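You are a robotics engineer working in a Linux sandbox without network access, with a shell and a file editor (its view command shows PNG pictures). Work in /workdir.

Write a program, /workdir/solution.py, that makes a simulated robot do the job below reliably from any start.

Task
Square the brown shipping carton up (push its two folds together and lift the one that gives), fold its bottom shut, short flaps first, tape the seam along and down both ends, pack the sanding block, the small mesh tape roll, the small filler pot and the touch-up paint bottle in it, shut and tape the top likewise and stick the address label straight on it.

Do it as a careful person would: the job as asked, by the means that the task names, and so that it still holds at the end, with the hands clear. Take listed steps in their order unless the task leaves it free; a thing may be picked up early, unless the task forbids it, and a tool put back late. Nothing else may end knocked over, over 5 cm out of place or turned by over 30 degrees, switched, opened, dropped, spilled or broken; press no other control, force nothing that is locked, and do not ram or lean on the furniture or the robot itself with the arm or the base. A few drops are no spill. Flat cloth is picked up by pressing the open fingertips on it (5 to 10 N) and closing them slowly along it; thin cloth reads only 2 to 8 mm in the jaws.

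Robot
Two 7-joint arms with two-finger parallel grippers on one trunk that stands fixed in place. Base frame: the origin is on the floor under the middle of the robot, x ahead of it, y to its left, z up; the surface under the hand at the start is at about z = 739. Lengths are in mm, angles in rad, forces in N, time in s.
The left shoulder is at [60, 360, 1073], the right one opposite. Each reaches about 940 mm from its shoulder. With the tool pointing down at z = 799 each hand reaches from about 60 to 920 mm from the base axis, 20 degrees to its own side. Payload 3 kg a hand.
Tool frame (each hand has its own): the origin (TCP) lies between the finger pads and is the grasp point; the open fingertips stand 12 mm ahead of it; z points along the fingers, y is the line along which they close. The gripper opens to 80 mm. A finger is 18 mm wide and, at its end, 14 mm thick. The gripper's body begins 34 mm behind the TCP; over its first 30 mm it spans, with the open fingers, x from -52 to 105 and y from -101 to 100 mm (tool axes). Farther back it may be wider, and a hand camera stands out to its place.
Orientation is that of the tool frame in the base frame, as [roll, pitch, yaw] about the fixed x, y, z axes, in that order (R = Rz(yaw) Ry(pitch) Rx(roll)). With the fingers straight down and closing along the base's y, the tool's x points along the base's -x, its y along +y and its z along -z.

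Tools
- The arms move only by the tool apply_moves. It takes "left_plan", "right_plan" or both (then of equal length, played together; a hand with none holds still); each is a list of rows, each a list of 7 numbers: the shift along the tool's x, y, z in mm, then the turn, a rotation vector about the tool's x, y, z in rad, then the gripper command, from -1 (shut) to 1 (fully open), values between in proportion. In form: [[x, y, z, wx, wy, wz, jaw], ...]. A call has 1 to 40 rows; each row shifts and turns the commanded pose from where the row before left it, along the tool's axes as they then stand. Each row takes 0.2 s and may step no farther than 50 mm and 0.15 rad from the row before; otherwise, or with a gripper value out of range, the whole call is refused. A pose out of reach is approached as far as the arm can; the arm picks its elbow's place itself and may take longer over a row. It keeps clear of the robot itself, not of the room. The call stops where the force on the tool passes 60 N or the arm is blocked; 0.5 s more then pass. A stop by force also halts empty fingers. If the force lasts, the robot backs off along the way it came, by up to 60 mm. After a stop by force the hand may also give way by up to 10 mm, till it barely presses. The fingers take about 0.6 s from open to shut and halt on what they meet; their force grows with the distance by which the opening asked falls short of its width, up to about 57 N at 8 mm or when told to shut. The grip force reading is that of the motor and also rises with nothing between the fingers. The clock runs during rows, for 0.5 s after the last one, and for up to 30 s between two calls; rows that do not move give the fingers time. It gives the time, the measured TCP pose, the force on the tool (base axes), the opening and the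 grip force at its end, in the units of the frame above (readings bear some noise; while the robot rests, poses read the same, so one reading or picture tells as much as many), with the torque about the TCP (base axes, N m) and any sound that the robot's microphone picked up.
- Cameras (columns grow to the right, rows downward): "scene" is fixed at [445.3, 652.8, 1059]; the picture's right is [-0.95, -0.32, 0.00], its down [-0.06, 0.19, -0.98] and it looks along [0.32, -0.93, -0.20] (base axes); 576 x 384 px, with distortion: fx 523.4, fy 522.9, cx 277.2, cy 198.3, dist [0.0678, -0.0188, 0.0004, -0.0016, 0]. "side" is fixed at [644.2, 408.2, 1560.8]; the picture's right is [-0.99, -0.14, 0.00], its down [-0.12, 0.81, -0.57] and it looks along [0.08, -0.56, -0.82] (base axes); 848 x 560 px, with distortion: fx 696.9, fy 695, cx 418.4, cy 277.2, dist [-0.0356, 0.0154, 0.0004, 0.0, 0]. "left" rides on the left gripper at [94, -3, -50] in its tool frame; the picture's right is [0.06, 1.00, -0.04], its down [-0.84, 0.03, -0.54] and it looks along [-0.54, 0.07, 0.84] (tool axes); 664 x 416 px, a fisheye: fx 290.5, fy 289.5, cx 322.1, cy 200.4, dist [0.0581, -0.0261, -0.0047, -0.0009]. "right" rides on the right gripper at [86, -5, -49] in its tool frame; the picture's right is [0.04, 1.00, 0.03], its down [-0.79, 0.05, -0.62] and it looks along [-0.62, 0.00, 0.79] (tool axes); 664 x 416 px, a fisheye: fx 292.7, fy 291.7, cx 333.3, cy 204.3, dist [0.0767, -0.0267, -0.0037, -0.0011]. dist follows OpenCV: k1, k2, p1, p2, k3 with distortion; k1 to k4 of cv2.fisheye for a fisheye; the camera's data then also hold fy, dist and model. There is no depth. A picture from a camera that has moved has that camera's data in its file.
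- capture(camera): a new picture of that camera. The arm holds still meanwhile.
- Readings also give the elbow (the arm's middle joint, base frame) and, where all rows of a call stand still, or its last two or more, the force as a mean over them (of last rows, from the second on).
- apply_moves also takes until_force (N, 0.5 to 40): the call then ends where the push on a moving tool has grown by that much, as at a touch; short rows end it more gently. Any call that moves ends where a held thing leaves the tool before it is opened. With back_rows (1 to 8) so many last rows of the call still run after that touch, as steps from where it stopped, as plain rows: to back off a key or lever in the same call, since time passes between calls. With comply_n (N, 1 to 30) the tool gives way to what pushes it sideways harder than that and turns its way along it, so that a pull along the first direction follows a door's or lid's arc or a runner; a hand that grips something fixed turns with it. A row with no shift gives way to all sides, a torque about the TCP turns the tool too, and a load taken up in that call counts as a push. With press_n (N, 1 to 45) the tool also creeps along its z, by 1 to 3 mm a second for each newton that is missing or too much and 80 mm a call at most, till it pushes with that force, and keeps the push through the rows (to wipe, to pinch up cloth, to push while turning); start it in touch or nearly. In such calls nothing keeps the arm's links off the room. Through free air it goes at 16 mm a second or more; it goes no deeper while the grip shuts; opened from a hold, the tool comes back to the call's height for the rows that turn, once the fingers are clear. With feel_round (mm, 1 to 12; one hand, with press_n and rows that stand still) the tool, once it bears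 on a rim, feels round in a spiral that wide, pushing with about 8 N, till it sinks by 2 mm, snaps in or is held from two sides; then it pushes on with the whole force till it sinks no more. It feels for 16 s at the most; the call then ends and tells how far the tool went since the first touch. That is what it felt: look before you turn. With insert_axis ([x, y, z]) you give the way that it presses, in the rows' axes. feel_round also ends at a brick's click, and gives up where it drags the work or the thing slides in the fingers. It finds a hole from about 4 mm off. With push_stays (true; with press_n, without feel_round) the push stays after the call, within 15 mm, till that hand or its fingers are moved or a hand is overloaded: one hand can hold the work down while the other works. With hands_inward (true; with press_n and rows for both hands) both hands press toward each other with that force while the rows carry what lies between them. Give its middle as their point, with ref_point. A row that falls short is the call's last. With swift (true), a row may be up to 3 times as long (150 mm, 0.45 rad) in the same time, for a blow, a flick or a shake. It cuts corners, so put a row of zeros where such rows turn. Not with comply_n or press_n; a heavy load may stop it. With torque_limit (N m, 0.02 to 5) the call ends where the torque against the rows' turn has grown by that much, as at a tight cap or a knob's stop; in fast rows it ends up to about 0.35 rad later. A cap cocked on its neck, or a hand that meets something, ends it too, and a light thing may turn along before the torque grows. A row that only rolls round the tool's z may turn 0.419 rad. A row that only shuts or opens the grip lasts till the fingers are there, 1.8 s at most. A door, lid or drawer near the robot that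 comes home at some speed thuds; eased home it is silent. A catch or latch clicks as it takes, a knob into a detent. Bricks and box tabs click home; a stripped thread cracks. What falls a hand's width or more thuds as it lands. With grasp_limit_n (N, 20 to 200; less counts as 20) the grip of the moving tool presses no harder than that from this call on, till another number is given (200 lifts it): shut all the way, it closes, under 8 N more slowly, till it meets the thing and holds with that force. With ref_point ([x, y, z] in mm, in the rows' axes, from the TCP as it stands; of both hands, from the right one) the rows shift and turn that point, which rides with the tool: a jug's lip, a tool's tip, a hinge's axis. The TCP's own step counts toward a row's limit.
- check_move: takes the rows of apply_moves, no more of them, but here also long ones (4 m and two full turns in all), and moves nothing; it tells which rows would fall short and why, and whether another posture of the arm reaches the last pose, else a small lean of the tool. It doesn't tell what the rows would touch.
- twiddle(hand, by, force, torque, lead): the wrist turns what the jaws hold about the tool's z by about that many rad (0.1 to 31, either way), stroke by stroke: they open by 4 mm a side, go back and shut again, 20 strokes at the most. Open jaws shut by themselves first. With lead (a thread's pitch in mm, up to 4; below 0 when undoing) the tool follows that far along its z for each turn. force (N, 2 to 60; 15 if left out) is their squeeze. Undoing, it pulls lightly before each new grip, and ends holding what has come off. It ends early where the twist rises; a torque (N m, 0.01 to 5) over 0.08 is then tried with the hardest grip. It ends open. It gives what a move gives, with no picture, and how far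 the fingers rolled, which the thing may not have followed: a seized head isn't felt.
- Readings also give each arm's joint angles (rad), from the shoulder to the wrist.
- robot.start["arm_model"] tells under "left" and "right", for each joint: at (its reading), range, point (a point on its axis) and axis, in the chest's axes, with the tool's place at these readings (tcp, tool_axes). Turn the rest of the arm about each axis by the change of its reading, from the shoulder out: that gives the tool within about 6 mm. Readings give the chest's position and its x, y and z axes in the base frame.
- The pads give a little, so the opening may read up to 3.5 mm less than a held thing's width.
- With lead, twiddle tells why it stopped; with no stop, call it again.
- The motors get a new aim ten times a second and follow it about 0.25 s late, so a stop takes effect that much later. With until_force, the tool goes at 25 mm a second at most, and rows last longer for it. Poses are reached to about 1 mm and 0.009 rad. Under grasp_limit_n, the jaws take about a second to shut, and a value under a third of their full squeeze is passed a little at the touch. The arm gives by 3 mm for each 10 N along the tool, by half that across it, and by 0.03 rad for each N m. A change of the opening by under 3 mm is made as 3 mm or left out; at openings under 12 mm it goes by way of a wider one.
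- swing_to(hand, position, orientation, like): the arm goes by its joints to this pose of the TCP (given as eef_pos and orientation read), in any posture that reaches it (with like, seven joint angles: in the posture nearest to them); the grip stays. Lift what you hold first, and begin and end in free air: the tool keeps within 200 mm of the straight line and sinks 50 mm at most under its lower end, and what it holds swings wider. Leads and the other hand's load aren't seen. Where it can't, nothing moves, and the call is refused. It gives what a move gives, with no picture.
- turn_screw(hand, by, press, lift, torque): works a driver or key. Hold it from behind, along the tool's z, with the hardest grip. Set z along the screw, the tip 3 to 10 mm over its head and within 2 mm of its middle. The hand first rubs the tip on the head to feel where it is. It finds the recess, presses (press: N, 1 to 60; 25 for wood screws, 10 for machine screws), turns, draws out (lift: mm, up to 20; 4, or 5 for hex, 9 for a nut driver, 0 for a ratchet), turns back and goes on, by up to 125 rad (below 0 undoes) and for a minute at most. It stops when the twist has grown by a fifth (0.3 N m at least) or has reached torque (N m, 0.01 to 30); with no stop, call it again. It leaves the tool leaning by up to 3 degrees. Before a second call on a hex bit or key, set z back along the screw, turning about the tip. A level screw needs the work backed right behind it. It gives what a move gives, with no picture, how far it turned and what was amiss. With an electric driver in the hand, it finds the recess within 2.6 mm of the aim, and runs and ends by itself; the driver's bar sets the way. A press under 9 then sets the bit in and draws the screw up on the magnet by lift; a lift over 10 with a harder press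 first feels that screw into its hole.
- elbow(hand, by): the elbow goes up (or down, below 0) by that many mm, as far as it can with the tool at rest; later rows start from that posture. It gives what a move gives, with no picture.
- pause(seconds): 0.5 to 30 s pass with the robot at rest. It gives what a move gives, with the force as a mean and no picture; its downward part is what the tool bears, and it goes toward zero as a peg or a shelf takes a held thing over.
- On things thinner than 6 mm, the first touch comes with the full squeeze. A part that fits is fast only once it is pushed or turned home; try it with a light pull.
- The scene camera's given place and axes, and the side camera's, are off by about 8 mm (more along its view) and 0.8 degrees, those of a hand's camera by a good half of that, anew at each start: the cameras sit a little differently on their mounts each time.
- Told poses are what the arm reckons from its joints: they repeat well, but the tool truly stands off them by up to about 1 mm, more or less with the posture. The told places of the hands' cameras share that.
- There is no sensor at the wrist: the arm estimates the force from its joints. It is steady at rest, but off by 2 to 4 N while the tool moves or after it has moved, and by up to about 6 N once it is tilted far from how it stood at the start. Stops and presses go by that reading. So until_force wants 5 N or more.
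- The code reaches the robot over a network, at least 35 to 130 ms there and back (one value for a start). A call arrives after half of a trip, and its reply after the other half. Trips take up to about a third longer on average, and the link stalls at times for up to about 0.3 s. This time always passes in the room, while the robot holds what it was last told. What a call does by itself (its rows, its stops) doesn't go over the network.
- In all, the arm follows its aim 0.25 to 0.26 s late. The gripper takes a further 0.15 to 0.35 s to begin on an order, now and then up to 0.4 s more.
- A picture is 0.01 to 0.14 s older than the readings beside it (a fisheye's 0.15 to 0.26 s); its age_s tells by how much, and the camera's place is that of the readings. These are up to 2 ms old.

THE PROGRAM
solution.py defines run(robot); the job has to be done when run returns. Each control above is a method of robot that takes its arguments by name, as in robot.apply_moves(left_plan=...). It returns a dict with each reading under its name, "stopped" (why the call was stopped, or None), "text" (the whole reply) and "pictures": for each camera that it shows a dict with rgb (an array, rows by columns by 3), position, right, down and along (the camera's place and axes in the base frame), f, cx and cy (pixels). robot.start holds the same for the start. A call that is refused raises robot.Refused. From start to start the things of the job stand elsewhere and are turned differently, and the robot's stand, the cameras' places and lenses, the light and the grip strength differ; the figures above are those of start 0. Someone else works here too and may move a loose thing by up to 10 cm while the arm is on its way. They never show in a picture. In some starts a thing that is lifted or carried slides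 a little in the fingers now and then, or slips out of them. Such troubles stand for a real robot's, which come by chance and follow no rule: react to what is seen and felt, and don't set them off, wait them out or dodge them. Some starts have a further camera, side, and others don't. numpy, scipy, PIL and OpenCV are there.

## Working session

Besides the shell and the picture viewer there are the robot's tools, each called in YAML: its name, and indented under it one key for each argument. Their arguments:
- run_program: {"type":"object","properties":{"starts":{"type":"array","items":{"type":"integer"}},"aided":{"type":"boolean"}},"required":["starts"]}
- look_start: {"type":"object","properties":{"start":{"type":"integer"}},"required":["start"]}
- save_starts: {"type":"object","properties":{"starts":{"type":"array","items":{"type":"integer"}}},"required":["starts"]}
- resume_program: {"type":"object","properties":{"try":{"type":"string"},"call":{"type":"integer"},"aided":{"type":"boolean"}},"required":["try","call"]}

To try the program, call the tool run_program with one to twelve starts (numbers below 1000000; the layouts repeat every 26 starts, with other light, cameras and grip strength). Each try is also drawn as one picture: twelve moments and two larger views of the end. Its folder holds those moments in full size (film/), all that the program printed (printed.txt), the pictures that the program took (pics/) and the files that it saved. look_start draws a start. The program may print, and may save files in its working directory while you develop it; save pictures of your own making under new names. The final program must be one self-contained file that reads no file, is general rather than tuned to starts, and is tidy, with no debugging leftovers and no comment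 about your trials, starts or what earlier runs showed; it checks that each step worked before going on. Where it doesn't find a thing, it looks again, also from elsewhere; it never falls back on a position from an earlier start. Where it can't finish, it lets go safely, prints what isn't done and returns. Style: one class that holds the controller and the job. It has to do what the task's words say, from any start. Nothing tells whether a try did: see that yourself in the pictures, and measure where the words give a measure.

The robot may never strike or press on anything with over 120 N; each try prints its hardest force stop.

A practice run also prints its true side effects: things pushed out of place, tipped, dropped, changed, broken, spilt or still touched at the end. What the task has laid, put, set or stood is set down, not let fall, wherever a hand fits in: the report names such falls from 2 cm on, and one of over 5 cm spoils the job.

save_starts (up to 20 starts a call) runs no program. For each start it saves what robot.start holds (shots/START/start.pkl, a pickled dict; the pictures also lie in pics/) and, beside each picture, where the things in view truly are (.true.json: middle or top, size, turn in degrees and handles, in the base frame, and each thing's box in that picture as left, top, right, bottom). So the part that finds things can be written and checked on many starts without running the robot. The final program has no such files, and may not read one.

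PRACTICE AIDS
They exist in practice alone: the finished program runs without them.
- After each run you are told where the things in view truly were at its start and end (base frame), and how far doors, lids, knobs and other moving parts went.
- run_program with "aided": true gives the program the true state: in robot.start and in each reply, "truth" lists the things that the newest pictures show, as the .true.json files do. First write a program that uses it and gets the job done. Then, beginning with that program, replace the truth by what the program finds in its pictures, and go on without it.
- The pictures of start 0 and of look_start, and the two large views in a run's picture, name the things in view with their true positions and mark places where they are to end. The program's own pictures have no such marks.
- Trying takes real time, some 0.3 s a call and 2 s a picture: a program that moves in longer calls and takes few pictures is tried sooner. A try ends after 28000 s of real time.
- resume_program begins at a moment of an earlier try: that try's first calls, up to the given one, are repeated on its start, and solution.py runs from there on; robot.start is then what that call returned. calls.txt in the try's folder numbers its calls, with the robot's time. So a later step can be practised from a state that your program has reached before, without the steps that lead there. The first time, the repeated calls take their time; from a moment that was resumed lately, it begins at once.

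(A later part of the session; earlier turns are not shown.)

```bash
cd /workdir && cp dev/job.py dev/job_098.py && cp dev/job.py solution.py && python3 -c "import ast;ast.parse(open('solution.py').read())" && sed -n 420,800p solution.py
```

```text
        marks, pairs = [], []
        for view in views:
            found, looks = cv2.SIFT_create(1500, contrastThreshold=.01).detectAndCompute(cv2.cvtColor(view.picture['rgb'], cv2.COLOR_RGB2GRAY), None)
            ways = rays(view, np.array([mark.pt for mark in found]) - .25)
            marks.append((ways[ways[:, 2] > .52], looks[ways[:, 2] > .52]))
        for i, j in itertools.combinations(range(len(views)), 2):
            same = np.array([(a.queryIdx, a.trainIdx) for a, b in cv2.BFMatcher().knnMatch(marks[i][1], marks[j][1], 2) if a.distance < .75 * b.distance], int).reshape(-1, 2)
            a, b = marks[i][0][same[:, 0]], marks[j][0][same[:, 1]]
            # Marks that ride with the camera, or would lie within 150 mm of it, are no marks in the room.
            parallax = np.linalg.norm(a @ views[i].R.T - b @ views[j].R.T, axis=1)
            sound = (np.linalg.norm(a - b, axis=1) > .03) & (150 * parallax < np.linalg.norm(views[i].eye - views[j].eye) + 10)
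            pairs.append((i, j, a[sound], b[sound]))

        def misses(errors):
            self.mount = dict(zip(HANDS, errors.reshape(2, 6)))
            out = []
            for view in views:
                self.set_camera(view)
            for i, j, a, b in pairs:
                a, b, base = a @ views[i].R.T, b @ views[j].R.T, views[j].eye - views[i].eye
                m, n = np.cross(base, a), np.cross(base, b)
                out.append(300 * (m * b).sum(1) / np.sqrt((m * m + n * n).sum(1) + 1e3))
            return np.concatenate(out)
        errors = np.zeros(12)
        for gate in (15, 5, 2, 1.2):
            near = abs(misses(errors)) < gate
            errors = least_squares(lambda e: np.r_[misses(e)[near], e / 10], errors, loss='cauchy', f_scale=gate / 4).x
        misses(errors)

    def look(self, *hands):
        """Takes pictures with these hands, which stand in free air; so their aims are set to where they truly are."""
        self.call('pause', seconds=.5)
        self.aim.update({hand: self.at(hand) for hand in hands})
        return [self.view(hand, self.call('capture', camera=hand)['pictures'][hand]) for hand in hands]

    def lookout(self, x, y, up, turn=0, pitch=0):
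        return pose(ELSEWHERE[self.attempt] + [x, y, self.table + up], rot(UP, turn) @ rot([0, 1, 0], pitch) @ axes(-UP, [-1, 0, 0]))

    def bench_edges(self, numbers, eye):
        x, y, yaw = numbers
        return outline(np.linspace([0, -450, 0], [0, 450, 0], 25) @ rot(UP, -yaw) + [x, y, self.table])

    def tray_edges(self, numbers, eye):
        x, y, yaw, *larger = (*numbers, 0, 0)[:5]
        return box(np.array([x, y, self.table + 6]), (rot(UP, yaw) * [*(TRAY + larger), 6]).T, eye)

    def label_edges(self, height, numbers, eye):
        x, y, yaw = numbers
        return box(np.array([x, y, self.table + height]), (rot(UP, yaw) * [57, 38, .05]).T, eye)

    def ground(self, x, y):
        """This spot on the bench, or in the tray."""
        in_tray = outside(np.array([x, y, 0]) - [*self.tray[:2], 0], self.tray[2], TRAY + self.tray[3:]) < 0
        return np.array([x, y, self.table + 6 * in_tray])

    def good_edges(self, name, lying, numbers, eye):
        x, y, yaw, *larger = (*numbers, 0, 0, 0)[:6]
        half = np.add(SIZES[name][::-1 if lying else 1], larger) / 2
        middle, sides = self.ground(x, y) + half[2] * UP, (rot(UP, yaw) * half).T
        if name == 'block':
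            return box(middle, sides, eye, 4)
        return drum(middle, sides[0], half[2], eye) if lying else drum(middle, sides[2], half[0], eye)

    def blank_edges(self, numbers, eye):
        """The flat carton's outline and the two slots in its upper layer."""
        x, y, yaw, rise = (*numbers, 0)[:4]
        top = [(-34, 136, 12), (202, 136, 13), (202, -136, 13), (-34, -136, 12)], [(-36, 132, 12), (-202, 132, 7), (-202, -132, 7), (-36, -132, 12)]
        lines = [leg for part in top for leg in zip(part, part[1:])] + [((u, 52 * s, 12), (u, 132 * s, 12)) for u in (-36.5, -32) for s in (-1, 1)]
        return np.concatenate([outline(np.linspace(a, b, 9)) for a, b in lines]) @ rot(UP, 90 - yaw) + [x, y, self.table + rise]

    def carton_edges(self, bent, numbers, eye):
        """The standing carton's walls, and those of its upper flaps that aren't named as bent."""
        x, y, yaw, skew = numbers
        ways = np.array([rot(UP, yaw + 90 - 90 * i + skew * (1 - i % 2))[:, 0] for i in range(4)])
        edges = []
        for i, flap in enumerate(FLAPS):
            out, half, low = (123.5, 85, 5) if i % 2 else (88.5, 120, 0)
            foot = np.array([x, y, self.table + low]) + out * ways[i] + np.outer([-half, half], ways[i - 1])
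            top = foot + (self.rim - 1.6 * low + (0 if flap in bent else 85 - low)) * UP
            facing = (eye - foot[0]) @ ways[i] > 20
            for line in (top, foot, *zip(foot, top)):
                edges.append(outline(np.linspace(*line, 8)) + (0 if facing or line is top else np.nan))
        return np.concatenate(edges)

    def gun_edges(self, numbers, eye):
        """Handle, roll, hub and roller of the lying tape gun; the numbers are the roll's place and the nose's direction."""
        middle, (x, y, z) = np.array([*numbers[:2], self.table + 29]), rot(UP, numbers[2]).T
        return np.concatenate([box(middle - 126 * x - 26 * y, [62 * x, 10 * y, 14 * z], eye), drum(middle, 25 * z, 54.5, eye),
                               ring(middle + 25 * z, 37.5 * x, 37.5 * y), drum(middle + 109 * x - 62 * y, 26 * z, 12.5, eye)])

    def handle_edges(self, numbers, eye):
        """The long edges of the held gun's handle; the numbers are the tool's y and z of its axis at x = 30 and at x = 110."""
        tool = self.at('right')
        axis = np.linspace([30, *numbers[:2]], [110, *numbers[2:]], 14)
        return np.concatenate([outline(axis + [0, side, -14.5]) for side in (-10, 10)]) @ tool[:3, :3].T + tool[:3, 3]

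    def find(self, name, views, model, height, yaws, spread):
        """Searches the bench for a thing whose top is at about this height, and gives its model's numbers."""
        guess, score = sweep(views, self.table + height, model, yaws, {name if name in TINTS else 'any': (0, 33)})
        numbers, clarity = fit(views, model, np.pad(guess, (0, len(spread) - 3)), spread)
        check(score > .04 and clarity > .42, f'the {name} was not found')
        return numbers

    def confirm(self, name, views, model, numbers, spread, least):
        """Measures a thing anew from close by, where it was seen before."""
        numbers, clarity = fit(views, model, numbers, spread)
        check(clarity > least, f'the {name} is not where it was')
        return numbers

    def find_good(self, name, views):
        """Finds a good on any face; a lying one is measured as a box, its width along its axis. Bottle and pot are white below their lids."""
        found, least = None, .42
        for white, lying in itertools.product([False, True] if name in ('bottle', 'pot') else [False], (False, True)):
            if white and least > .8:
                break
            size, circular, model = SIZES[name][::-1 if lying else 1], name != 'block' and not lying, partial(self.good_edges, name, lying)
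            patches = {'white': (0, 20), name: (0, 45)} if white else {name: (20, 27) if name == 'roll' and circular else (0, 20)}
            guess, score = sweep(views, self.table + 6 + size[2] / (1 + lying), model, [0] if circular else range(0, 180, 6), patches)
            if lying:
                guess, _ = best_fit(views, model, [[*guess[:2], yaw] for yaw in range(0, 180, 20)], [24, 24, 14])
            numbers, clarity = fit(views, model, [*guess, 0, 0, 0], [10, 10, 8, 8, 10, 8])
            if score > .04 and clarity > least:
                width, length, height = size + numbers[3:] + [1.5, 1.5, 2 * (name == 'block')]
                found, least = Thing(model=model, numbers=numbers, place=self.ground(*numbers[:2]) + height * UP, yaw=numbers[2],
                                     width=width, length=width if circular else length, height=height), 1.2 * clarity
        check(found, f'the {name} was not found')
        return found

    def find_gun(self, views):
        return self.find('tape gun', views, self.gun_edges, 50, range(-180, 180, 4), [10, 10, 5])

    def survey(self):
        views = []
        for left, right in (((520, 250, 280), (520, -450, 280)), ((640, 60, 240, -60), (660, -500, 220, -50)),
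                            ((680, 180, 200, 50), (640, -360, 240, 60)), ((600, 60, 270, 0, 22), (640, -330, 270, 0, 22))):
            self.go(self.lookout(*left), self.lookout(*right), jaw={'left': 80, 'right': 80})
            views += self.look(*HANDS)
        self.calibrate(views)
        *centre, yaw, rise = self.find('flat carton', views, self.blank_edges, 11, range(-70, 71, 2), [14, 14, 3, 16])
        self.table += rise
        self.place(centre, yaw)
        x, y, yaw = self.find("bench's edge", views, self.bench_edges, 0, np.arange(-20, 20.1, .5), [8, 1, 1])
        self.edge, self.inward = np.array([x, y, 0]), rot(UP, yaw)[:, 0]
        self.tray = self.find('tray', views[::2], self.tray_edges, 10, range(0, 180, 3), [14, 14, 3, 14, 16])
        self.goods = {name: self.find_good(name, views[::2]) for name in SIZES}
        self.gun = self.gun_home = self.find_gun(views[1::2])

    def locate(self, bent, *hands):
        """Measures where the standing carton is, with these flaps bent; a free left hand looks again from elsewhere if need be.

        The search widens from where the carton last stood, and a fit farther off has to be markedly clearer to count.
        """
        model, views, lookout = partial(self.carton_edges, bent), [], self.aim['left']
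        for shift in ELSEWHERE[:3 if 'left' in hands else 1]:
            if shift.any():
                self.go(left=shifted(lookout, shift))
            views += self.look(*hands)
            numbers, clarity = None, 0
            for reach, turns, least in ((0, [0], .65), (55, [-20, 0, 20], .46), (110, [-20, 0, 20], .35)):
                offsets = range(-reach, reach + 1, 55)
                guesses = [[*self.spot(right, away, 0)[:2], self.yaw + turn, -3 if self.rim == UPSIDE_DOWN else 2]
                           for turn, right, away in itertools.product(turns, offsets, offsets)]
                found = fit(views, model, best_fit(views, model, guesses, [36, 36, 12, 1.5])[0], [8, 8, 3, 1])
                if found[1] > 1.15 * clarity:
                    numbers, clarity = found
                if clarity > least:
                    self.place(numbers, numbers[2])
                    return views
        check(False, "the carton doesn't show as it should stand")

    # ---- the carton's frame

    def place(self, centre, yaw):
        self.centre, self.yaw = np.array([centre[0], centre[1], self.table]), yaw
        self.v = np.array([cos(yaw), sin(yaw), 0])
        self.u = np.cross(self.v, UP)

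    def spot(self, right, away, up):
        return self.centre + right * self.u + away * self.v + up * UP

    def across(self, lean=0, pitch=0):
        """Fingers down, closing across the carton; lean moves the wrist right, pitch toward the robot."""
        return rot(self.v, lean) @ rot(self.u, pitch) @ axes(-UP, -self.v)

    def along(self, side, lean=0, pitch=0):
        """Fingers down, closing along the carton, the camera and the lean toward that side."""
        return rot(self.v, side * lean) @ rot(self.u, pitch) @ axes(-UP, side * self.u)

    def aside(self, side):
        """Where a hand waits, with the carton in view."""
        return pose(max(self.site, self.centre, key=lambda p: -side * p[1]) + [-120, -side * 240 + 30, self.rim + 170], axes(-UP, [-1, 0, 0]))

    def ready(self):
        self.both(self.aside, jaw={'left': 80, 'right': 80})
        for hand in HANDS:
            self.unwind(hand, self.aim[hand])

    # ---- squaring up

    def erect(self):
        self.insist(self.take_folds)
        self.square()
        self.brace()
        self.steer()

    def choose_site(self):
        """A place that both arms reach well, within the flat carton's own outline or well clear of the goods."""
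        turn = abs(self.yaw - WORK_YAW)
        room = 190 - 89 * cos(turn) - 124 * sin(turn)
        spots = np.array([self.spot(a, b, 0) for a in np.arange(-200, room, 4) for b in range(-150, 1, 5)])
        stretch = np.linalg.norm((spots - self.shoulder['left'])[:, :2], axis=1)
        gaps = {name: outside(g.place - spots, WORK_YAW, [130, 89]) for name, g in self.goods.items()}
        crowded = np.maximum(np.minimum((self.centre - spots) @ self.u - room, 125 - np.min(list(gaps.values()), axis=0)), 110 - gaps['block'])
        cost = (5 * np.maximum(88 - (spots - self.edge) @ self.inward, 0) + 5 * np.maximum(crowded, 0) + np.maximum(2 * (stretch - 758), .5 * (758 - stretch))
                + .5 * abs(645 - spots[:, 0]) + 3 * np.maximum(606 - spots[:, 0], 0) + .1 * np.linalg.norm(spots - self.centre, axis=1))
        self.site = spots[cost.argmin()]

    def plan_room(self):
        """Chooses where along the left fold to take hold, and how far to slide the flat carton for both hands to get at it."""
        right, away, hook = np.meshgrid(np.arange(-40, 61, 5), np.arange(-100, 21, 5), np.arange(-40, 41, 5))

        def crowding(discs, us, vs, margin):
            total = 0
            for place, r in discs:
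                a, b = (place - self.centre) @ self.u - right, (place - self.centre) @ self.v - away
                total = total + np.maximum(margin + r - np.hypot(a - np.clip(a, *us), b - np.clip(b, *vs)), 0)
            return total
        middle = self.spot(right[..., None], away[..., None], 0)
        finger = middle - 221 * self.u + (hook[..., None] + 8) * self.v
        wrist = finger + 21 * self.u - 80 * self.v
        tall = [(g.place, g.width / 2) for name, g in self.goods.items() if name != 'block']
        gun = [(x, -26, 12) for x in range(-177, -60, 20)] + [(0, 0, 54), (63, -40, 25), (107, -60, 13), (95, -35, 8)]
        gun = [([*self.gun[:2], 0] + rot(UP, self.gun[2]) @ [x, y, 0], r) for x, y, r in gun]
        cost = (crowding(tall, (-280, -200), (hook - 45, hook + 15), 8) + crowding(gun, (0, 205), (-136, 136), 8)
                + crowding(gun, (200, 232), (hook / 3 - 42, hook / 3 + 42), 8)
                + np.maximum(20 - outside(finger - [*self.tray[:2], 0], self.tray[2], TRAY + self.tray[3:]), 0)
                + np.maximum(np.linalg.norm((wrist - self.shoulder['left'])[..., :2], axis=-1) - 765, 0)
                + 2 * np.maximum(85 - (middle - self.edge) @ self.inward, 0) + .5 * np.maximum(-.4 * away - right, 0)
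                + .05 * np.hypot(right, away) + .3 * np.maximum(away, 0) + 3 * (np.hypot(right, away) > 0) + .02 * abs(hook + 15))
        right, away, self.hook = (float(a.flat[cost.argmin()]) for a in (right, away, hook))
        return right, away

    def slide(self, right, away):
        """Slides the flat carton over the bench, the right fingertips pressed on it."""
        def finger(aside, up):
            return pose(self.spot(aside, 0, 8 + up), self.across(), (0, 0, 12))
        self.go(left=pose(self.spot(min(right, 0) - 300, -130, 280), self.across()))
        self.go(right=[finger(0, 100), finger(0, 20)], jaw={'right': 80})
        self.go(right=finger(0, 0), speed=50)
        self.bear('right', 14)
        self.go(right=[shifted(self.aim['right'], right * self.u + away * self.v + up * UP) for up in (0, 25)], speed=50)
        self.go(right=finger(100, 190))
        self.place(self.spot(right, away, 0), self.yaw)

    def lifter(self, right, up, lean):
        """The left hand with the inner edge of its left fingertip there."""
        return pose(self.spot(right, self.hook, up), self.across(-lean, 20), (8, 40, 12))

    def stop(self, right, up, lean):
        """The right hand with the left edges of both fingertips there."""
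        return pose(self.spot(right, self.hook / 3, up), self.along(1, lean), (-9, 0, 12))

    def take_folds(self):
        """Finds everything, and feels for the bench beside the flat carton's two folds."""
        self.survey()
        self.choose_site()
        for _ in range(2):
            right, away = self.plan_room()
            if right or away:
                self.slide(right, away)
                self.survey()
        self.go([self.lifter(-205, up, 7) for up in (120, 80)], [self.stop(217, up, -18) for up in (120, 80)], jaw={'right': 50})
        self.confirm('flat carton', self.look(*HANDS), self.blank_edges, [*self.centre[:2], self.yaw], [6, 6, 1.5], .42)
        check(not self.go(self.lifter(-212, 9, 7), self.stop(215, 7, -18), until_force=9), 'something is in the way beside the folds')
        levels = self.touch('left', self.lifter(-212, 2, 7)), self.touch('right', self.stop(215, 0, -18))
        check(np.ptp(levels) < 5, 'a finger came down on something other than the bench')
        self.table = self.site[2] = self.table + np.mean(levels)
        self.place(self.centre, self.yaw)

    def square(self):
        """Pushes the folds together and lifts the left one, till the carton lies as a square tube under the left hand."""
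        def arc(t, press=0):
            foot = np.interp(t, [15, 25, 40, 65], [205, 150, 85, 10])
            squeeze = np.interp(t, [13, 25, 45], [8, 4, 3])
            lean = np.interp(t, [15, 35, 45, 68, 82, 90], [-18, -6, 3, 22, 24, 37])
            climb = max(0, 117 * sin(lean) - 55 * cos(lean) - 3)
            heel = max(0, 43 * cos(lean) - 52 * sin(lean) - (43 * sin(lean) + 52 * cos(lean)) * cos(t) / sin(t))
            return (self.lifter(foot - 170 - (240 - squeeze) * cos(t), 4 + (240 - squeeze) * sin(t) - press, np.interp(t, [13, 40, 55, 73], [7, 20, 20, 5])),
                    self.stop(foot + 4 * sin(t) - (squeeze + climb) * cos(t) + heel + 2 * (lean < -10), 4.5 + 18 * max(0, sin(lean)) + climb, lean))
        self.go(self.lifter(-212, 2.5, 7), self.stop(215, 2.5, -18), speed=60)
        for squeeze, lift in ((4, 0), (5, 10), (7, 55), (10, 55), (12, 55)):
            self.go(self.lifter(squeeze - 205, 2.5 + lift, 7), self.stop(208 - squeeze, 2.5, -18), speed=40)
        self.go(*map(list, zip(*[arc(t) for t in range(15, 71, 5)], arc(74), arc(74, 4))), speed=80)
        self.go(*map(list, zip(*[arc(t, 4) for t in (78, 82, 86, 90)])), speed=80)
        self.bear('left', 18)
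        self.place(self.spot(-73, 0, 0), self.yaw)

    def brace(self):
        """Creases the upper short flap of the bottom into the tube, where it keeps the tube from falling flat again."""
        def presser(right, up):
            return pose(self.spot(right, 0, up), self.along(1, 40), (9, 0, 12))

        def folder(t, off=0):
            return pose(self.spot(0, -46 - 50 * cos(t) - (2 + off) * sin(t), 246 - 50 * sin(t) + (2 + off) * cos(t)), self.along(-1, 0, 40), (0, -40, 12))
        self.go(right=[shifted(self.aim['right'], 15 * self.u), presser(125, 275), presser(61, 275)], jaw={'right': 70})
        self.go(right=[presser(61, 247), presser(62, 239)], speed=60)
        self.bear('right', 19)
        ways_out = 6 * UP, 27 * UP - 15 * self.u, 52 * UP - 60 * self.v - 40 * self.u
        self.go(left=[shifted(self.aim['left'], by) for by in ways_out] + [shifted(folder(0, 40), -60 * self.u), folder(0, 20)])
        self.go(left=[folder(t) for t in range(0, 101, 10)], speed=80)
        self.go(left=[folder(t, 10) for t in range(100, 19, -20)] + [folder(0, 40), self.aside(-1)])
        self.go(right=[presser(37, 245), presser(37, 280), presser(170, 280)], speed=150)

    def steer(self):
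        """Pinches the lying tube's right flap and slides the tube to the site."""
        def pinch(up):
            return pose(self.spot(65, -108, 234 + up), self.across(-5))
        self.go(right=[pinch(70), pinch(0)], jaw={'right': 80})
        self.go(jaw={'right': 0}, wait=3)
        check(self.gap('right') > 1, "the carton didn't stay open")
        self.place(self.site + 18 * self.u, WORK_YAW)
        self.go(right=pinch(0), speed=80, turn=.4)
        self.go(jaw={'right': 60}, wait=2)
        self.go(right=pinch(70))
        self.place(self.site, WORK_YAW)

    # ---- turning

    def tip(self, depth, height, grip, roll, slant, site):
        """Takes the carton between both hands, gives it a quarter turn with its near side going up, and sets it down at the site."""
        def clamp(side, out, turned, lift=0):
            middle = self.spot(0, 0, (height * cos(turned) + depth * sin(turned)) / 2 + lift)
            R = rot(self.u, -turned - roll) @ axes(self.v * sin(slant) - side * self.u * cos(slant), -self.v)
            return pose(middle + rot(self.u, -turned) @ (side * (89 + out) * self.u + grip[0] * self.v + grip[1] * UP), R, (9, 0, 12))
        self.both(lambda s: [clamp(s, 70, 90 - roll, 120), clamp(s, 60, 0, 45), clamp(s, 40, 0)], jaw={'left': 0, 'right': 80})
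        self.both(lambda s: clamp(s, -8, 0), speed=60)
        check((self.force('right') - self.force('left')) @ self.u > 8, "the hands don't feel the carton between them")
        self.both(lambda s: clamp(s, -8, 0, 25))
        self.place(site, WORK_YAW)
        self.both(lambda s: [clamp(s, -8, t, 25) for t in range(0, 91, 15)])
        self.both(lambda s: [clamp(s, -8, 90, -2), clamp(s, 25, 90)], speed=60)
        self.both(lambda s: [clamp(s, 60, 90, 30), clamp(s, 70, 90 - roll, 170)])

    def stand(self):
        """Stands the tube on its top flaps, far enough out for the right arm to get the tape gun behind it."""
        self.tip(271, 248, (-9, 57), 0, 13, self.site + max(645 - self.site[0], 0) * self.v)

    def turn_over(self):
        self.ready()
        self.locate(FLAPS, *HANDS)
        self.tip(248, 188, (-52, 58), 60, 4, self.site)
        self.tip(188, 248, (-22, 51), 0, 14, self.site)
        self.rim = UPRIGHT

    # ---- folding

    def fold(self):
        self.fold_short()
        self.fold_long()

    def fold_short(self):
        """Folds both short flaps in, and leaves the right hand holding them down."""
        def point(end, right, r, t, off):
            return self.spot(right, end * (122 - r * sin(t) + (2 + off) * cos(t)), self.rim - 4.5 + r * cos(t) + (2 + off) * sin(t))

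        def near(t, off=0):
            r, edge = (77, 54) if t < 60 else (63, 40)
            return pose(point(-1, -30, r, t, off), rot(UP, -15) @ self.along(-1, 5, 30), (0, edge, 12))

        def far(t, off=0):
            return pose(point(1, 45, 78, t, off), self.along(1, 3, np.interp(t, [30, 80], [12, 0])), (0, -40, 12))

        def pin(t, off=0):
            return pose(point(1, 45, 55, t, off), self.along(1, 5), (0, 12, 12))
        self.ready()
        if self.rim == UPSIDE_DOWN:
            self.locate(['far'], *HANDS)
            self.go(right=[shifted(pin(45, 15), 70 * UP), pin(45, 15)], jaw={'right': 0})
            self.go(right=[pin(t) for t in range(50, 91, 10)] + [pin(90, -5)], speed=80)
            self.locate(['far'], 'left')
            self.go(left=[shifted(near(0, 50), 60 * UP - 60 * self.u), near(0, 30)])
```

```bash
cd /workdir && sed -n 800,1150p dev/job.py; cat dev/verify.py; ls runs | tail -3
```

```text
            self.go(left=[shifted(near(0, 50), 60 * UP - 60 * self.u), near(0, 30)])
            self.go(left=[near(t) for t in range(0, 91, 10)] + [near(90, -2)], speed=80)
            self.go(right=[pin(60, 5), shifted(pin(45, 15), 25 * UP)])
            self.go(right=shifted(far(35), 20 * UP), jaw={'right': 80}, wait=2)
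        else:
            self.locate([], *HANDS)
            self.go([shifted(near(0, 50), 60 * UP - 60 * self.u), near(0, 20)], [shifted(far(0, 20), 50 * UP), far(0, 20)])
            self.go([near(t) for t in range(0, 41, 10)], [far(t) for t in range(0, 41, 10)], speed=80)
            self.go(left=[near(t) for t in range(50, 91, 10)] + [near(90, -2)], speed=80)
        self.go(right=[far(t) for t in range(40, 91, 10)] + [far(90, -2)], speed=80)
        self.go(left=[shifted(near(90, 10), -8 * self.v), shifted(near(90, 30), -70 * self.v),
                      pose(self.spot(-70, -160, self.rim + 125), self.along(-1, 25, 15)), self.aside(-1)])
        if self.rim == UPSIDE_DOWN:
            self.locate(['far', 'near'], 'left')

    def fold_long(self):
        """Creases both long flaps down over the short ones; they spring half open again, but keep the short ones in."""
        def folder(side, t, off):
            r, edge = (79, -9) if t < 60 else (61, 9)
            point = self.spot(side * (87 - r * sin(t) + (2 + off) * cos(t)), 0, self.rim + r * cos(t) + (2 + off) * sin(t))
            return pose(point, self.along(side, 35 - 5 * side), (edge, 0, 12))
        self.go(left=[shifted(folder(-1, 0, 60), 40 * UP - 40 * self.v), folder(-1, 0, 30)])
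        self.go(left=[folder(-1, t, -3) for t in range(0, 91, 10)] + [folder(-1, 90, -6)], speed=80)
        self.go(right=[shifted(self.aim['right'], 110 * UP), shifted(folder(1, 0, 40), 60 * UP), folder(1, 0, 25)])
        self.go(right=[folder(1, t, -3) for t in range(0, 91, 10)], speed=80)
        check(max(self.give(hand)[2] for hand in HANDS) < 15, "the long flaps don't go down")
        self.both(lambda s: [folder(s, t, 3) for t in (80, 60, 40, 20)] + [shifted(folder(s, 0, 40), 80 * UP)])

    # ---- taping

    def seal(self):
        check(self.roller is None, 'the tape gun could not be laid back')
        self.ready()
        self.fetch_gun()
        self.shut()
        self.tape()
        self.return_gun()
        self.inspect_tape()

    def over_gun(self, up, steep=0):
        """The right hand this far above its grip on the lying gun, with the gun's nose turned down by so many degrees."""
        nose, side, _ = rot(UP, self.gun[2]).T
        return pose([*self.gun[:2], self.table + 29 + up] - 70 * nose - 26 * side, rot(side, steep) @ axes(-UP, -nose))

    def gun_pose(self, away, up, steep, right=0):
        """The right hand with the gun's roller there, this far above the rim, and its nose so many degrees down."""
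        return pose(self.spot(right, away, self.rim + up), rot(self.u, -steep) @ axes(-self.u, -self.v), self.roller)

    def gun_way(self):
        """How the gun comes off the bench: with its nose down, its weight doesn't twist it in the fingers."""
        lift = [self.over_gun(up, steep) for up, steep in ((5, 0), (26, 7), (70, 20), (170, 30))]
        back = unit([*(self.shoulder['right'][:2] - self.gun[:2]), 0])
        return [shifted(T, max(self.stretch(T, 'right') - 700, 0) * back) for T in lift] + [pose(self.spot(310, 60, 260), self.across(0, -30))]

    def check_seat(self):
        """Sees that the front and the back of the gun's handle lie as deep in the hand as they were gripped."""
        numbers, _ = best_fit(self.look('right'), self.handle_edges, [[y, z, y, z] for y in (-6, 0, 6) for z in (0, 12, 24)], [5, 9, 6, 12])
        check(abs(numbers[1::2]).max() < 6 + self.attempt, 'the tape gun has moved in the fingers')

    def fetch_gun(self):
        self.go(right=[pose(self.spot(220, -100, 330), self.across(25)), shifted(self.over_gun(180), ELSEWHERE[self.attempt])], jaw={'right': 80})
        views = self.look('right')
        if self.attempt:
            for x, y in ((640, -380), (760, -240)):
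                self.go(right=self.lookout(x, y, 320))
                views += self.look('right')
        self.gun = self.find_gun(views)
        self.go(right=[self.over_gun(self.aim['right'][2, 3] - self.table - 40), self.over_gun(70)])
        self.confirm('tape gun', self.look('right'), self.gun_edges, self.gun, [6, 6, 3], .3)
        self.go(right=self.over_gun(48), jaw={'right': 40}, wait=2)
        check(not self.go(right=self.over_gun(0), until_force=10), "something is in the way of the tape gun's handle")
        self.go(jaw={'right': 0}, wait=3, grasp_limit_n=200)
        check(15 < self.gap('right') < 28, "the fingers missed the tape gun's handle")
        self.roller = ROLLER
        self.go(right=self.gun_way(), speed=120, turn=.45)
        self.gun = self.gun_home
        self.check_seat()
        self.go(right=self.gun_pose(120, 280 - self.rim, 45, 220), speed=120, turn=.45)

    def return_gun(self):
        self.go(right=self.gun_way()[:0:-1], speed=130, turn=.5)
        self.roller = None
        self.go(right=[self.over_gun(5), self.over_gun(0)], until_force=15)
        self.go(jaw={'right': 40}, wait=3)
        self.go(right=self.over_gun(250))

    def shut(self):
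        """Presses both long flaps down with the left fingers, which close as the flaps' edges come together."""
        def presser(up):
            return pose(self.spot(0, 10, self.rim + up), rot(UP, -35) @ self.across(0, 22), (9, 0, 12))
        self.go(left=self.aside(-1), jaw={'left': 80})
        self.locate(FLAPS, 'left')
        self.go(left=[pose(self.spot(-170, -60, self.rim + 150), self.across(-25)), presser(110), presser(70)])
        for up, jaw in ((50, 80), (42, 69), (34, 58), (23, 48), (-6, 42)):
            self.go(left=presser(up), jaw={'left': jaw}, speed=30)
        check(self.give('left')[2] < 14, "the flaps don't shut")
        self.check_seat()
        self.locate(FLAPS, 'right')

    def roll_on(self, way, inward, speed):
        """Runs the gun's roller along the way, and again more firmly if no tape is heard to come off the roll."""
        for deeper in (0, 4, 8):
            if deeper:
                self.go(right=[shifted(T, -22 * inward) for T in way[::-1]], speed=80)
            self.heard = []
            self.go(right=[shifted(T, deeper * inward) for T in way], speed=speed)
            if 'rip' in self.heard:
                return
        check(False, "the tape doesn't stick")

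    def tape(self):
        """Tapes up the far end, along the seam and down the near end, and tilts the gun's blade through the tape."""
        def steady(up):
            return pose(self.spot(-62, 0, self.rim + up), self.along(-1, 38), (9, 0, 12))

        def drift():
            return (self.at('right') - self.aim['right'])[:3] @ [*self.roller, 1]
        gun = self.gun_pose
        self.go(right=[gun(130, 70, 50, 150), gun(156, 10, 68, 40), gun(150, -46, 84)])
        self.aim['right'] = shifted(self.aim['right'], drift())
        self.roll_on([gun(124, -46, 84), gun(124, -5, 84)], -self.v, 20)
        self.roll_on([gun(125, 4, 84), gun(123, 15, 84), gun(116, 15, 84), gun(111, 9.5, 83), gun(80, 9.5, 80)], -UP, 30)
        self.roller = self.roller - [self.give('right')[2] - 4, 0, 0]
        self.go(left=[shifted(self.aim['left'], 30 * UP), shifted(steady(40), -20 * self.u)])
        self.go(left=[steady(20), steady(-6)], jaw={'left': 80}, speed=40)
        self.go(right=[gun(75, 10, 79), gun(30, 10, 70), gun(-70, 9, 42)], speed=70)
        self.aim['right'] = shifted(self.aim['right'], drift() @ self.v * self.v)
        corner = [gun(-122 - 22 * sin(t), 1 + 8 * cos(t), 38 - t / 3) for t in (0, 30, 60, 90)]
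        self.go(right=corner + [gun(-136, -7, 7), gun(-125, -10, 7)], speed=50)
        self.roll_on([gun(-125, -10, 7), gun(-125, -41, 7)], self.v, 40)
        for steep in range(49, 62, 3):
            if 'snap' not in self.heard:
                self.go(right=[gun(-124, -41, t) for t in range(14 if steep == 49 else steep, steep + 1, 7)], speed=120)
        self.go(right=shifted(self.aim['right'], -33 * self.v), speed=80)
        self.go([steady(30), shifted(steady(120), -150 * self.u)], [gun(-150, 40, 55, 100), gun(0, 100, 20, 250)])
        self.go(left=self.aside(-1))
        check('snap' in self.heard, "the tape wasn't cut")

    def inspect_tape(self):
        """Looks for the tape down the near end, along the seam and down the far end."""
        lookout = pose(self.spot(70, 150, self.rim + 100), rot(self.u, 20) @ rot(UP, 60) @ self.along(1))
        self.go(right=[pose(self.spot(220, 0, self.rim + 130), self.along(1)), lookout], jaw={'right': 80})
        near, far = self.locate(FLAPS, *HANDS)[-2:]
        self.go(right=pose(self.spot(200, 0, self.rim + 150), self.along(1)))
        tints = [self.tape_tint(view, end, -down) for view, end in ((near, -124), (far, 124)) for down in (14, 30)]
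        tints += [max(self.tape_tint(view, away, 2) for view in (near, far)) for away in range(-110, 111, 20)]
        check(min(tints) > .12, 'some of the tape is missing')

    def tape_tint(self, view, away, up):
        """How much redder than the card beside it the tape's track shows at this place."""
        strips = [self.spot(np.arange(right, right + 20, 2)[:, None], away, self.rim + up) for right in (-60, -10, 40)]
        left, track, right = sample(view.tone, pixels(view, strips))[..., 1].mean(1)
        return track - (left + right) / 2

    # ---- packing

    def clearance(self, T, jaw, things):
        """How far the hand at this pose keeps from these upright things."""
        parts = [(x, s * (jaw / 2 + y), z) for x in (-10, 0, 10) for s in (-1, 1) for y, z in ((0, 12), (14, 12), (21, -6), (26, -20))]
        parts += [(s * x, y, z) for s in (-1, 1) for y in range(-100, 101, 20) for x, z in ((21, -34), (32, -55), (32, -100))]
        parts += [(x, y, z) for x in (-52, 75, 108) for y in (-16, 16) for z in (-43, -85)]
        parts += [(50 * cos(t), 50 * sin(t), z) for t in range(0, 360, 30) for z in (-130, -170)]
        points = np.array(parts) @ T[:3, :3].T + T[:3, 3]
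        least = 99
        for thing in things:
            radius = thing.width / 2 * (thing.width == thing.length)
            beside = outside(points - thing.place, thing.yaw, [thing.width / 2 - radius, thing.length / 2 - radius]) - radius
            least = min(least, np.maximum(beside, (points - thing.place)[:, 2]).min())
        return least

    def carton(self, right, away, height):
        return Thing(place=self.spot(right, away, height), width=248, length=178, yaw=self.yaw)

    def drag(self, right):
        """Slides the open carton to the right by its right flap."""
        def pinch(up):
            return pose(self.spot(87, 0, self.rim + 60 + up), self.across())
        self.go(right=[pinch(90), pinch(0)], speed=120)
        self.go(jaw={'right': 0}, wait=3)
        check(self.gap('right') > 1, "the fingers missed the carton's flap")
        self.place(self.spot(right, 0, 0), self.yaw)
        self.go(right=pinch(0), speed=50)
        self.go(jaw={'right': 80}, wait=3)
        self.go(right=[pinch(90), self.aside(1)])
        self.locate([], 'right')

    def plan_grip(self, name):
        """The most upright grip on this good that is within reach and clear of other things, its lean, and how far the carton has to give way."""
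        thing = self.goods[name]
        others = [g for g in self.goods.values() if g is not thing]
        turns = np.arange(-100, 151, 10) if thing.width == thing.length else (thing.yaw - self.yaw) % 180 - np.array([0, 180])
        choices = sorted((abs(tilt) + .5 * abs(lean - 6) + .05 * abs(turn - 45) + shift / 4, turn, lean, tilt, shift)
                         for turn in turns if -110 < turn < 160 for lean in range(-12, 25, 6) for tilt in range(-18, 19, 3) for shift in (0, 60, 120))
        best = [np.inf]
        for cost, turn, lean, tilt, shift in choices:
            depth = min(3 if name == 'roll' else 7, thing.height - 15 - 48 * sin(abs(tilt)) - 9 * sin(abs(lean)))
            grip = pose(thing.place - depth * UP, rot(UP, turn) @ self.along(-1, lean, tilt))
            cost += 5 * max(0, self.stretch(grip) - 708)
            if cost < best[0] and self.stretch(grip) < 730 and self.clearance(grip, 80, [self.carton(shift, 0, 190)]) > 8:
                cost += 5 * max(0, 10 - self.clearance(grip, thing.width + 14, others))
                best = min(best, (cost, grip, lean, shift), key=lambda choice: choice[0])
        check(best[1:], f"the hand can't get at the {name}")
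        return best[1:]

    def topple(self, grip):
        """Lays the block flat that stands on its edge between the open fingers, by pushing its top toward the tray's middle."""
        way = unit(grip[:3, 1] * [1, 1, 0] * ((self.tray[:2] - grip[:2, 3]) @ grip[:2, 1]))
        self.go(left=[shifted(grip, by * way + up * UP) for by, up in ((15, 12), (27, 12), (40, 17), (70, 20))], until_force=15)

    def pick(self, name):
        """Takes a good off the tray or the bench; gives how far it hangs below the grip, and the hand's lean that holds it upright."""
        views, places = [], [(self.tray, 45), (self.tray, -45), (self.spot(-150, 60, 0), -45), (self.spot(-200, -60, 0), 0)]
        for (x, y, *_), turn in places[:4 if self.attempt else 2]:
            self.go(left=self.lookout(x - 70 * cos(turn), y - 70 * sin(turn), 270, turn), jaw={'left': 80})
            views += self.look('left')
        self.goods = {other: self.find_good(other, views) for other in self.goods}
        thing, (grip, lean, shift) = self.goods[name], self.plan_grip(name)
        if shift:
            self.drag(shift)
        above = shifted(grip, (self.table + 270 - grip[2, 3]) * UP - 20 * unit((grip[:3, 3] - self.shoulder['left']) * [1, 1, 0]))
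        self.go(left=above)
        check(not self.go(left=shifted(grip, 50 * UP), until_force=15), f'something is in the way above the {name}')
        numbers = self.confirm(name, self.look('left'), thing.model, thing.numbers, [6, 6, 4, 2, 2, 2], .5 if self.attempt < 2 else .15)
        grip = shifted(grip, [*(numbers - thing.numbers)[:2], 0])
        if name == 'block' and thing.height > thing.width:
            self.topple(grip)
            check(False, 'the block stood on its edge')
        self.go(left=shifted(grip, 35 * UP), jaw={'left': min(thing.width + 14, 80)}, wait=1)
        if self.go(left=grip, until_force=10):
            short = (self.at('left') - grip)[2, 3]
            check(short < 6, f'something is in the way beside the {name}')
            grip = shifted(grip, (short + 2) * UP)
            self.go(left=grip)
        self.go(jaw={'left': 0}, wait=2, grasp_limit_n=20)
        check(thing.width / 2 < self.gap('left') < thing.width + 9, f'the fingers missed the {name}')
        self.go(left=shifted(grip, 70 * UP), speed=100)
        self.locate([], 'right')
        if (self.centre - self.site) @ self.u > 35:
            self.go(left=above)
            self.drag((self.site - self.centre) @ self.u)
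        self.go(left=[above, pose(self.spot(-88, 0, 280), self.across())])
        self.unwind('left', pose(self.spot(-170, -80, 330), self.across()))
        check(self.gap('left') > thing.width / 2, f'the {name} slipped out of the fingers')
        return grip[2, 3] - thing.place[2] + thing.height, lean

    def stow(self, name, side, away, tilt):
        """Sets a good down in the carton, the hand's camera toward that side; the block goes on top of the pot."""
        def inside(up, share=1):
            return pose(self.spot(-side * (27 + 1.1 * lean * share), away * share, up), self.along(side, lean * share, tilt * share))
        if name in self.packed:
            return
        self.ready()
        self.locate([], *HANDS)
        hang, lean = self.pick(name)
        lean = np.clip(lean, 6, 6 if name == 'block' else 9)
        low = hang + 4 + (self.packed['pot'].height if name == 'block' else -.5 * min(tilt, 0))
        while tilt < -10 and self.stretch(inside(low)) > 710:
            tilt, away = tilt + 1, away + 1
        self.packed[name] = self.goods.pop(name)
        self.go(left=[inside(260, 0), inside(135, 0), inside(115), inside(low + 22)], speed=120)
        self.go(left=inside(min(low - 6, 50)), speed=15, until_force=6)
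        self.go(jaw={'left': 80 if name == 'bottle' else self.packed[name].width + 8}, wait=2)
        self.go(left=[inside(115), inside(135, 0), inside(270, 0)], speed=150)
        self.go(left=pose(self.spot(-100, 0, 290), self.across()))

    def pack(self):
        for berth in (('roll', -1, -34, -20), ('bottle', -1, 21, 7), ('pot', 1, -3, 0), ('block', 1, -3, 0)):
            self.insist(self.stow, *berth)

    # ---- labelling

    def label(self):
        if not self.labelled():
            self.take_label()
            self.lay_label()
            check(self.labelled(), "the label didn't reach the carton")
        self.press_label()
        wanted = [*self.spot(44, 2, 0)[:2], self.yaw]
        off = self.confirm('label', self.look('right'), partial(self.label_edges, self.rim + 2), wanted, [25, 25, 12], .9) - wanted
        print(f'The label sits {np.hypot(*off[:2]):.0f} mm from the middle of the flap, turned by {abs(off[2]):.1f} degrees.')

    def labelled(self):
        self.ready()
        return shows_paper(self.locate(FLAPS, *HANDS)[-1], self.spot(44, 15, self.rim))

    def shove(self, left):
        """Pushes the shut carton to the left, with both right fingertips on its wall."""
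        def pusher(right, up):
            return pose(self.spot(89 + right, 0, self.rim + up), self.along(1, 10), (-9, 0, 12))
        self.go(left=pose(self.spot(-300 - left, -130, 280), self.across()))
        self.go(right=[pusher(15, 100), pusher(15, 20)])
        self.go(right=[pusher(15, -36), pusher(-left, -36), pusher(15 - left, -36)], speed=50)
        self.go(right=pusher(15 - left, 150))
        self.place(self.spot(-left, 0, 0), self.yaw)
        self.ready()
        self.locate(FLAPS, *HANDS)

    def take_label(self):
        """Pinches the end that overhangs the feeder; first pushes the carton away if the hand has no room for that."""
        def taker(back, up):
            return pose(middle - (32 + back) * way + up * UP, axes(way * cos(51) - UP * sin(51), np.cross(way, UP)), (0, 0, 12))

        def room(left):
            return self.clearance(taker(22, 0), 30, [self.carton(-left, 0, self.rim + 2)])
        views, model = [], partial(self.label_edges, FEEDER)
        for y in (-260, -420):
            self.go(right=self.lookout(750, y, 270, 0, -17))
            views += self.look('right')
        x, y, yaw = self.find('label', views, model, FEEDER, range(-60, 61, 4), [10, 10, 5])
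        self.go(right=self.lookout(x - 70 * cos(yaw), y - 70 * sin(yaw), FEEDER + 100, yaw, -17))
        views = self.look('right')
        x, y, yaw = self.confirm('label', views, model, [x, y, yaw], [10, 10, 5], .9)
        middle, way = np.array([x, y, self.table + FEEDER]), rot(UP, yaw)[:, 0]
        check(shows_paper(views[0], middle), 'there is no label on the feeder')
        if room(0) < 8:
            self.shove(next((left for left in range(10, 180, 5) if room(left) > 12), 180))
            check(room(0) > 5, 'the carton is in the way of the hand')
        self.go(right=[taker(40, 170), taker(24, 25)], jaw={'right': 30})
        self.confirm('label', self.look('right'), model, [x, y, yaw], [8, 8, 3], .5)
        self.go(right=[taker(24, -3), taker(3, -3), taker(-2, 14)], speed=60)
        self.go(jaw={'right': 0}, wait=3)
        check(self.gap('right') < 3, 'the fingers hold more than the label')
        self.go(right=[taker(5, 35), taker(25, 150)], speed=100)

    def lay_label(self):
        """Lays the label on the right flap, far end first, and lets go while the left hand holds that end."""
        def layer(away, up, lean=0):
            return pose(self.spot(44 + lean, away + 8, self.rim + up), self.along(1, lean, 40), (0, 0, 12))

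        def holder(up):
            return pose(self.spot(19, 46, self.rim + up), rot(UP, -33) @ self.along(-1, 25, 16), (9, 0, 12))
        self.locate(FLAPS, 'left')
        self.go(right=layer(-3, 130))
        self.go(shifted(holder(60), -110 * self.u), layer(-3, 90), jaw={'left': 0})
        self.go(right=[layer(-4, 82), layer(-27, 52), layer(-37, 24)], speed=40)
        self.go(left=[holder(35), holder(-1)], speed=80)
        self.bear('left', 12)
        self.go(jaw={'right': 14}, wait=3)
        self.go(right=[layer(-54, 33, 5), layer(-74, 38, 14), layer(-88, 60, 24)], speed=40)
        self.go([holder(30), shifted(holder(90), -130 * self.u)], [layer(-88, 70, 24), layer(-60, 160, 24)])

    def press_label(self):
        def presser(away, up):
            return pose(self.spot(44, away + 8, self.rim + up), self.across(), (0, 0, 12))
        self.go(right=presser(34, 40), jaw={'right': 30})
        self.go(right=[presser(away, up) for away in (34, -4, -42) for up in (14, -2, -2, 14)], speed=60)
        self.go(right=presser(-50, 110), jaw={'right': 80})


def run(robot):
    Packer(robot).work()
"""verify.py RUNGLOB -> /tmp/m.png: per try the tape inspections (bottom, top) and the last picture."""
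import sys, glob, os, re
import numpy as np, cv2
rows = []
for d in sorted(glob.glob('/workdir/runs/' + sys.argv[1])):
    pics = sorted(os.path.basename(p) for p in glob.glob(d + '/pics/*.png') if not os.path.basename(p).startswith('000'))
    pics.sort(key=lambda p: int(p.split('_')[0]))
    n = [int(p.split('_')[0]) for p in pics]
    found = []
    for i in range(2, len(pics) - 1):
        if 'left' in pics[i] and 'right' in pics[i + 1] and n[i + 1] == n[i] + 1 and 'right' in pics[i - 1] and 'right' in pics[i - 2] and n[i] - n[i - 1] > 30 and n[i - 1] - n[i - 2] < 5:
            found.append(i)
    print(os.path.basename(d), [pics[i] for i in found])
    mid = next((i for i in range(len(pics) - 2) if all('left' in p for p in pics[i:i + 3]) and found and i > found[0]), len(pics))
    use = [i for i in found if i < mid][-1:] + [i for i in found if i > mid][-1:]
    tiles = []
    for i in use:
        a = cv2.imread(f'{d}/pics/{pics[i]}')[70:350, 0:230]
        b = cv2.imread(f'{d}/pics/{pics[i + 1]}')[136:416, 200:480]
        tiles += [a, b]
    while len(tiles) < 4:
        tiles += [np.zeros((280, 230, 3), np.uint8), np.zeros((280, 280, 3), np.uint8)]
    tiles.append(cv2.resize(cv2.imread(f'{d}/pics/{pics[-1]}')[0:360, 200:600], (311, 280)))
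    row = np.hstack(tiles).copy()
    cv2.putText(row, os.path.basename(d), (4, 14), 0, .5, (0, 255, 255), 1)
    rows.append(row)
cv2.imwrite('/tmp/m.png', np.vstack(rows))
097_start2620
097_start2623
097_start2625
```

run_program:
  starts: [2607]

```text
start 2607: the program ran to its end; ended at 754 s after 595 calls; force stops 0; side effects: none; picture: runs/098_start2607/film.png
truly, at the start (base frame, mm): brown shipping carton middle [716.0, -37.0, 740.0], turned -80.0 degrees; sanding block middle [647.0, 234.0, 759.0], turned 127.0 degrees; brown shipping carton inside top [672.0, -44.0, 827.0], turned -80.0 degrees; small mesh tape roll middle [752.0, 323.0, 768.0], turned -20.0 degrees; small filler pot middle [765.0, 240.0, 773.0], turned 167.0 degrees; touch-up paint bottle middle [612.0, 323.0, 774.0], turned 98.0 degrees; address label middle [955.0, -223.0, 814.0], turned -77.0 degrees; brown shipping carton front bottom flap middle [623.0, -53.0, 740.0], turned to 0.0 degrees (shut 90.0, open 0.0); brown shipping carton left bottom flap middle [621.0, -17.0, 747.0], turned to 0.0 degrees (shut 90.0, open 0.0); brown shipping carton back bottom flap middle [652.0, -220.0, 750.0], turned to 0.0 degrees (shut 90.0, open 0.0); brown shipping carton right bottom flap middle [662.0, -254.0, 743.0], turned to -0.0 degrees (shut 90.0, open 0.0); brown shipping carton left wall middle [710.0, -2.0, 747.0], turned to 2.0 degrees (shut 90.0, open 0.0); brown shipping carton back wall middle [745.0, -204.0, 750.0], turned to 178.0 degrees (shut 90.0, open 0.0); brown shipping carton right wall middle [751.0, -239.0, 743.0], turned to 2.0 degrees (shut 90.0, open 0.0); touch-up goods board middle [690.0, 279.0, 745.0], turned -84.0 degrees;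 brown shipping carton left top flap middle [799.0, 13.0, 747.0], turned to 0.0 degrees (shut 90.0, open 0.0)
truly, at the end (base frame, mm): brown shipping carton middle [662.0, -31.0, 791.0], turned -11.0 degrees; sanding block middle [653.0, -83.0, 813.0], turned -11.0 degrees; brown shipping carton inside top [646.0, -116.0, 747.0], turned -11.0 degrees; small mesh tape roll middle [583.0, -138.0, 768.0], turned -56.0 degrees; small filler pot middle [652.0, -82.0, 770.0], turned -53.0 degrees; touch-up paint bottle middle [667.0, -152.0, 774.0], turned 58.0 degrees; address label middle [642.0, -161.0, 844.0], turned -101.0 degrees; brown shipping carton back top flap middle [642.0, -160.0, 842.0], turned to 90.2 degrees (shut 90.0, open 0.0); brown shipping carton left top flap middle [571.0, -101.0, 838.0], turned to 90.0 degrees (shut 90.0, open 0.0); brown shipping carton front top flap middle [654.0, -73.0, 842.0], turned to 90.2 degrees (shut 90.0, open 0.0); brown shipping carton back wall middle [634.0, -202.0, 791.0], turned to 91.8 degrees (shut 90.0, open 0.0); brown shipping carton left wall middle [529.0, -94.0, 791.0], turned to 88.2 degrees (shut 90.0, open 0.0); brown shipping carton left bottom flap middle [571.0, -101.0, 744.0], turned to 89.7 degrees (shut 90.0, open 0.0); brown shipping carton back bottom flap middle [642.0, -160.0, 740.0], turned to 90.0 degrees (shut 90.0, open 0.0); brown shipping carton right wall middle [768.0, -140.0, 791.0], turned to 88.2 degrees (shut 90.0, open 0.0); brown shipping carton front bottom flap middle [654.0, -73.0, 740.0], turned to 90.0 degrees (shut 90.0, open 0.0)
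truly, parts that move: brown shipping carton front bottom flap turns from 90 (shut) to 0 (open) degrees: 0 at the start, -8.3 to 90.3 on the way, 90 at the end; brown shipping carton left bottom flap turns from 90 (shut) to 0 (open) degrees: 0 at the start, 0 to 94.9 on the way, 89.7 at the end; brown shipping carton back bottom flap turns from 90 (shut) to 0 (open) degrees: 0 at the start, 0 to 90.3 on the way, 90 at the end; brown shipping carton right bottom flap turns from 90 (shut) to 0 (open) degrees: -0 at the start, -0 to 91.1 on the way, 89.7 at the end; brown shipping carton left wall turns from 90 (shut) to 0 (open) degrees: 2 at the start, 2 to 90.3 on the way, 88.2 at the end; brown shipping carton back wall turns from 90 (shut) to 0 (open) degrees: 178 at the start, 89.7 to 178 on the way, 91.8 at the end; brown shipping carton right wall turns from 90 (shut) to 0 (open) degrees: 2 at the start, 2 to 90.3 on the way, 88.2 at the end; brown shipping carton left top flap turns from 90 (shut) to 0 (open) degrees: 0 at the start, 0 to 90.4 on the way, 90 at the end
The label sits 2 mm from the middle of the flap, turned by 0.7 degrees.
The carton is packed, taped and labelled.
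```

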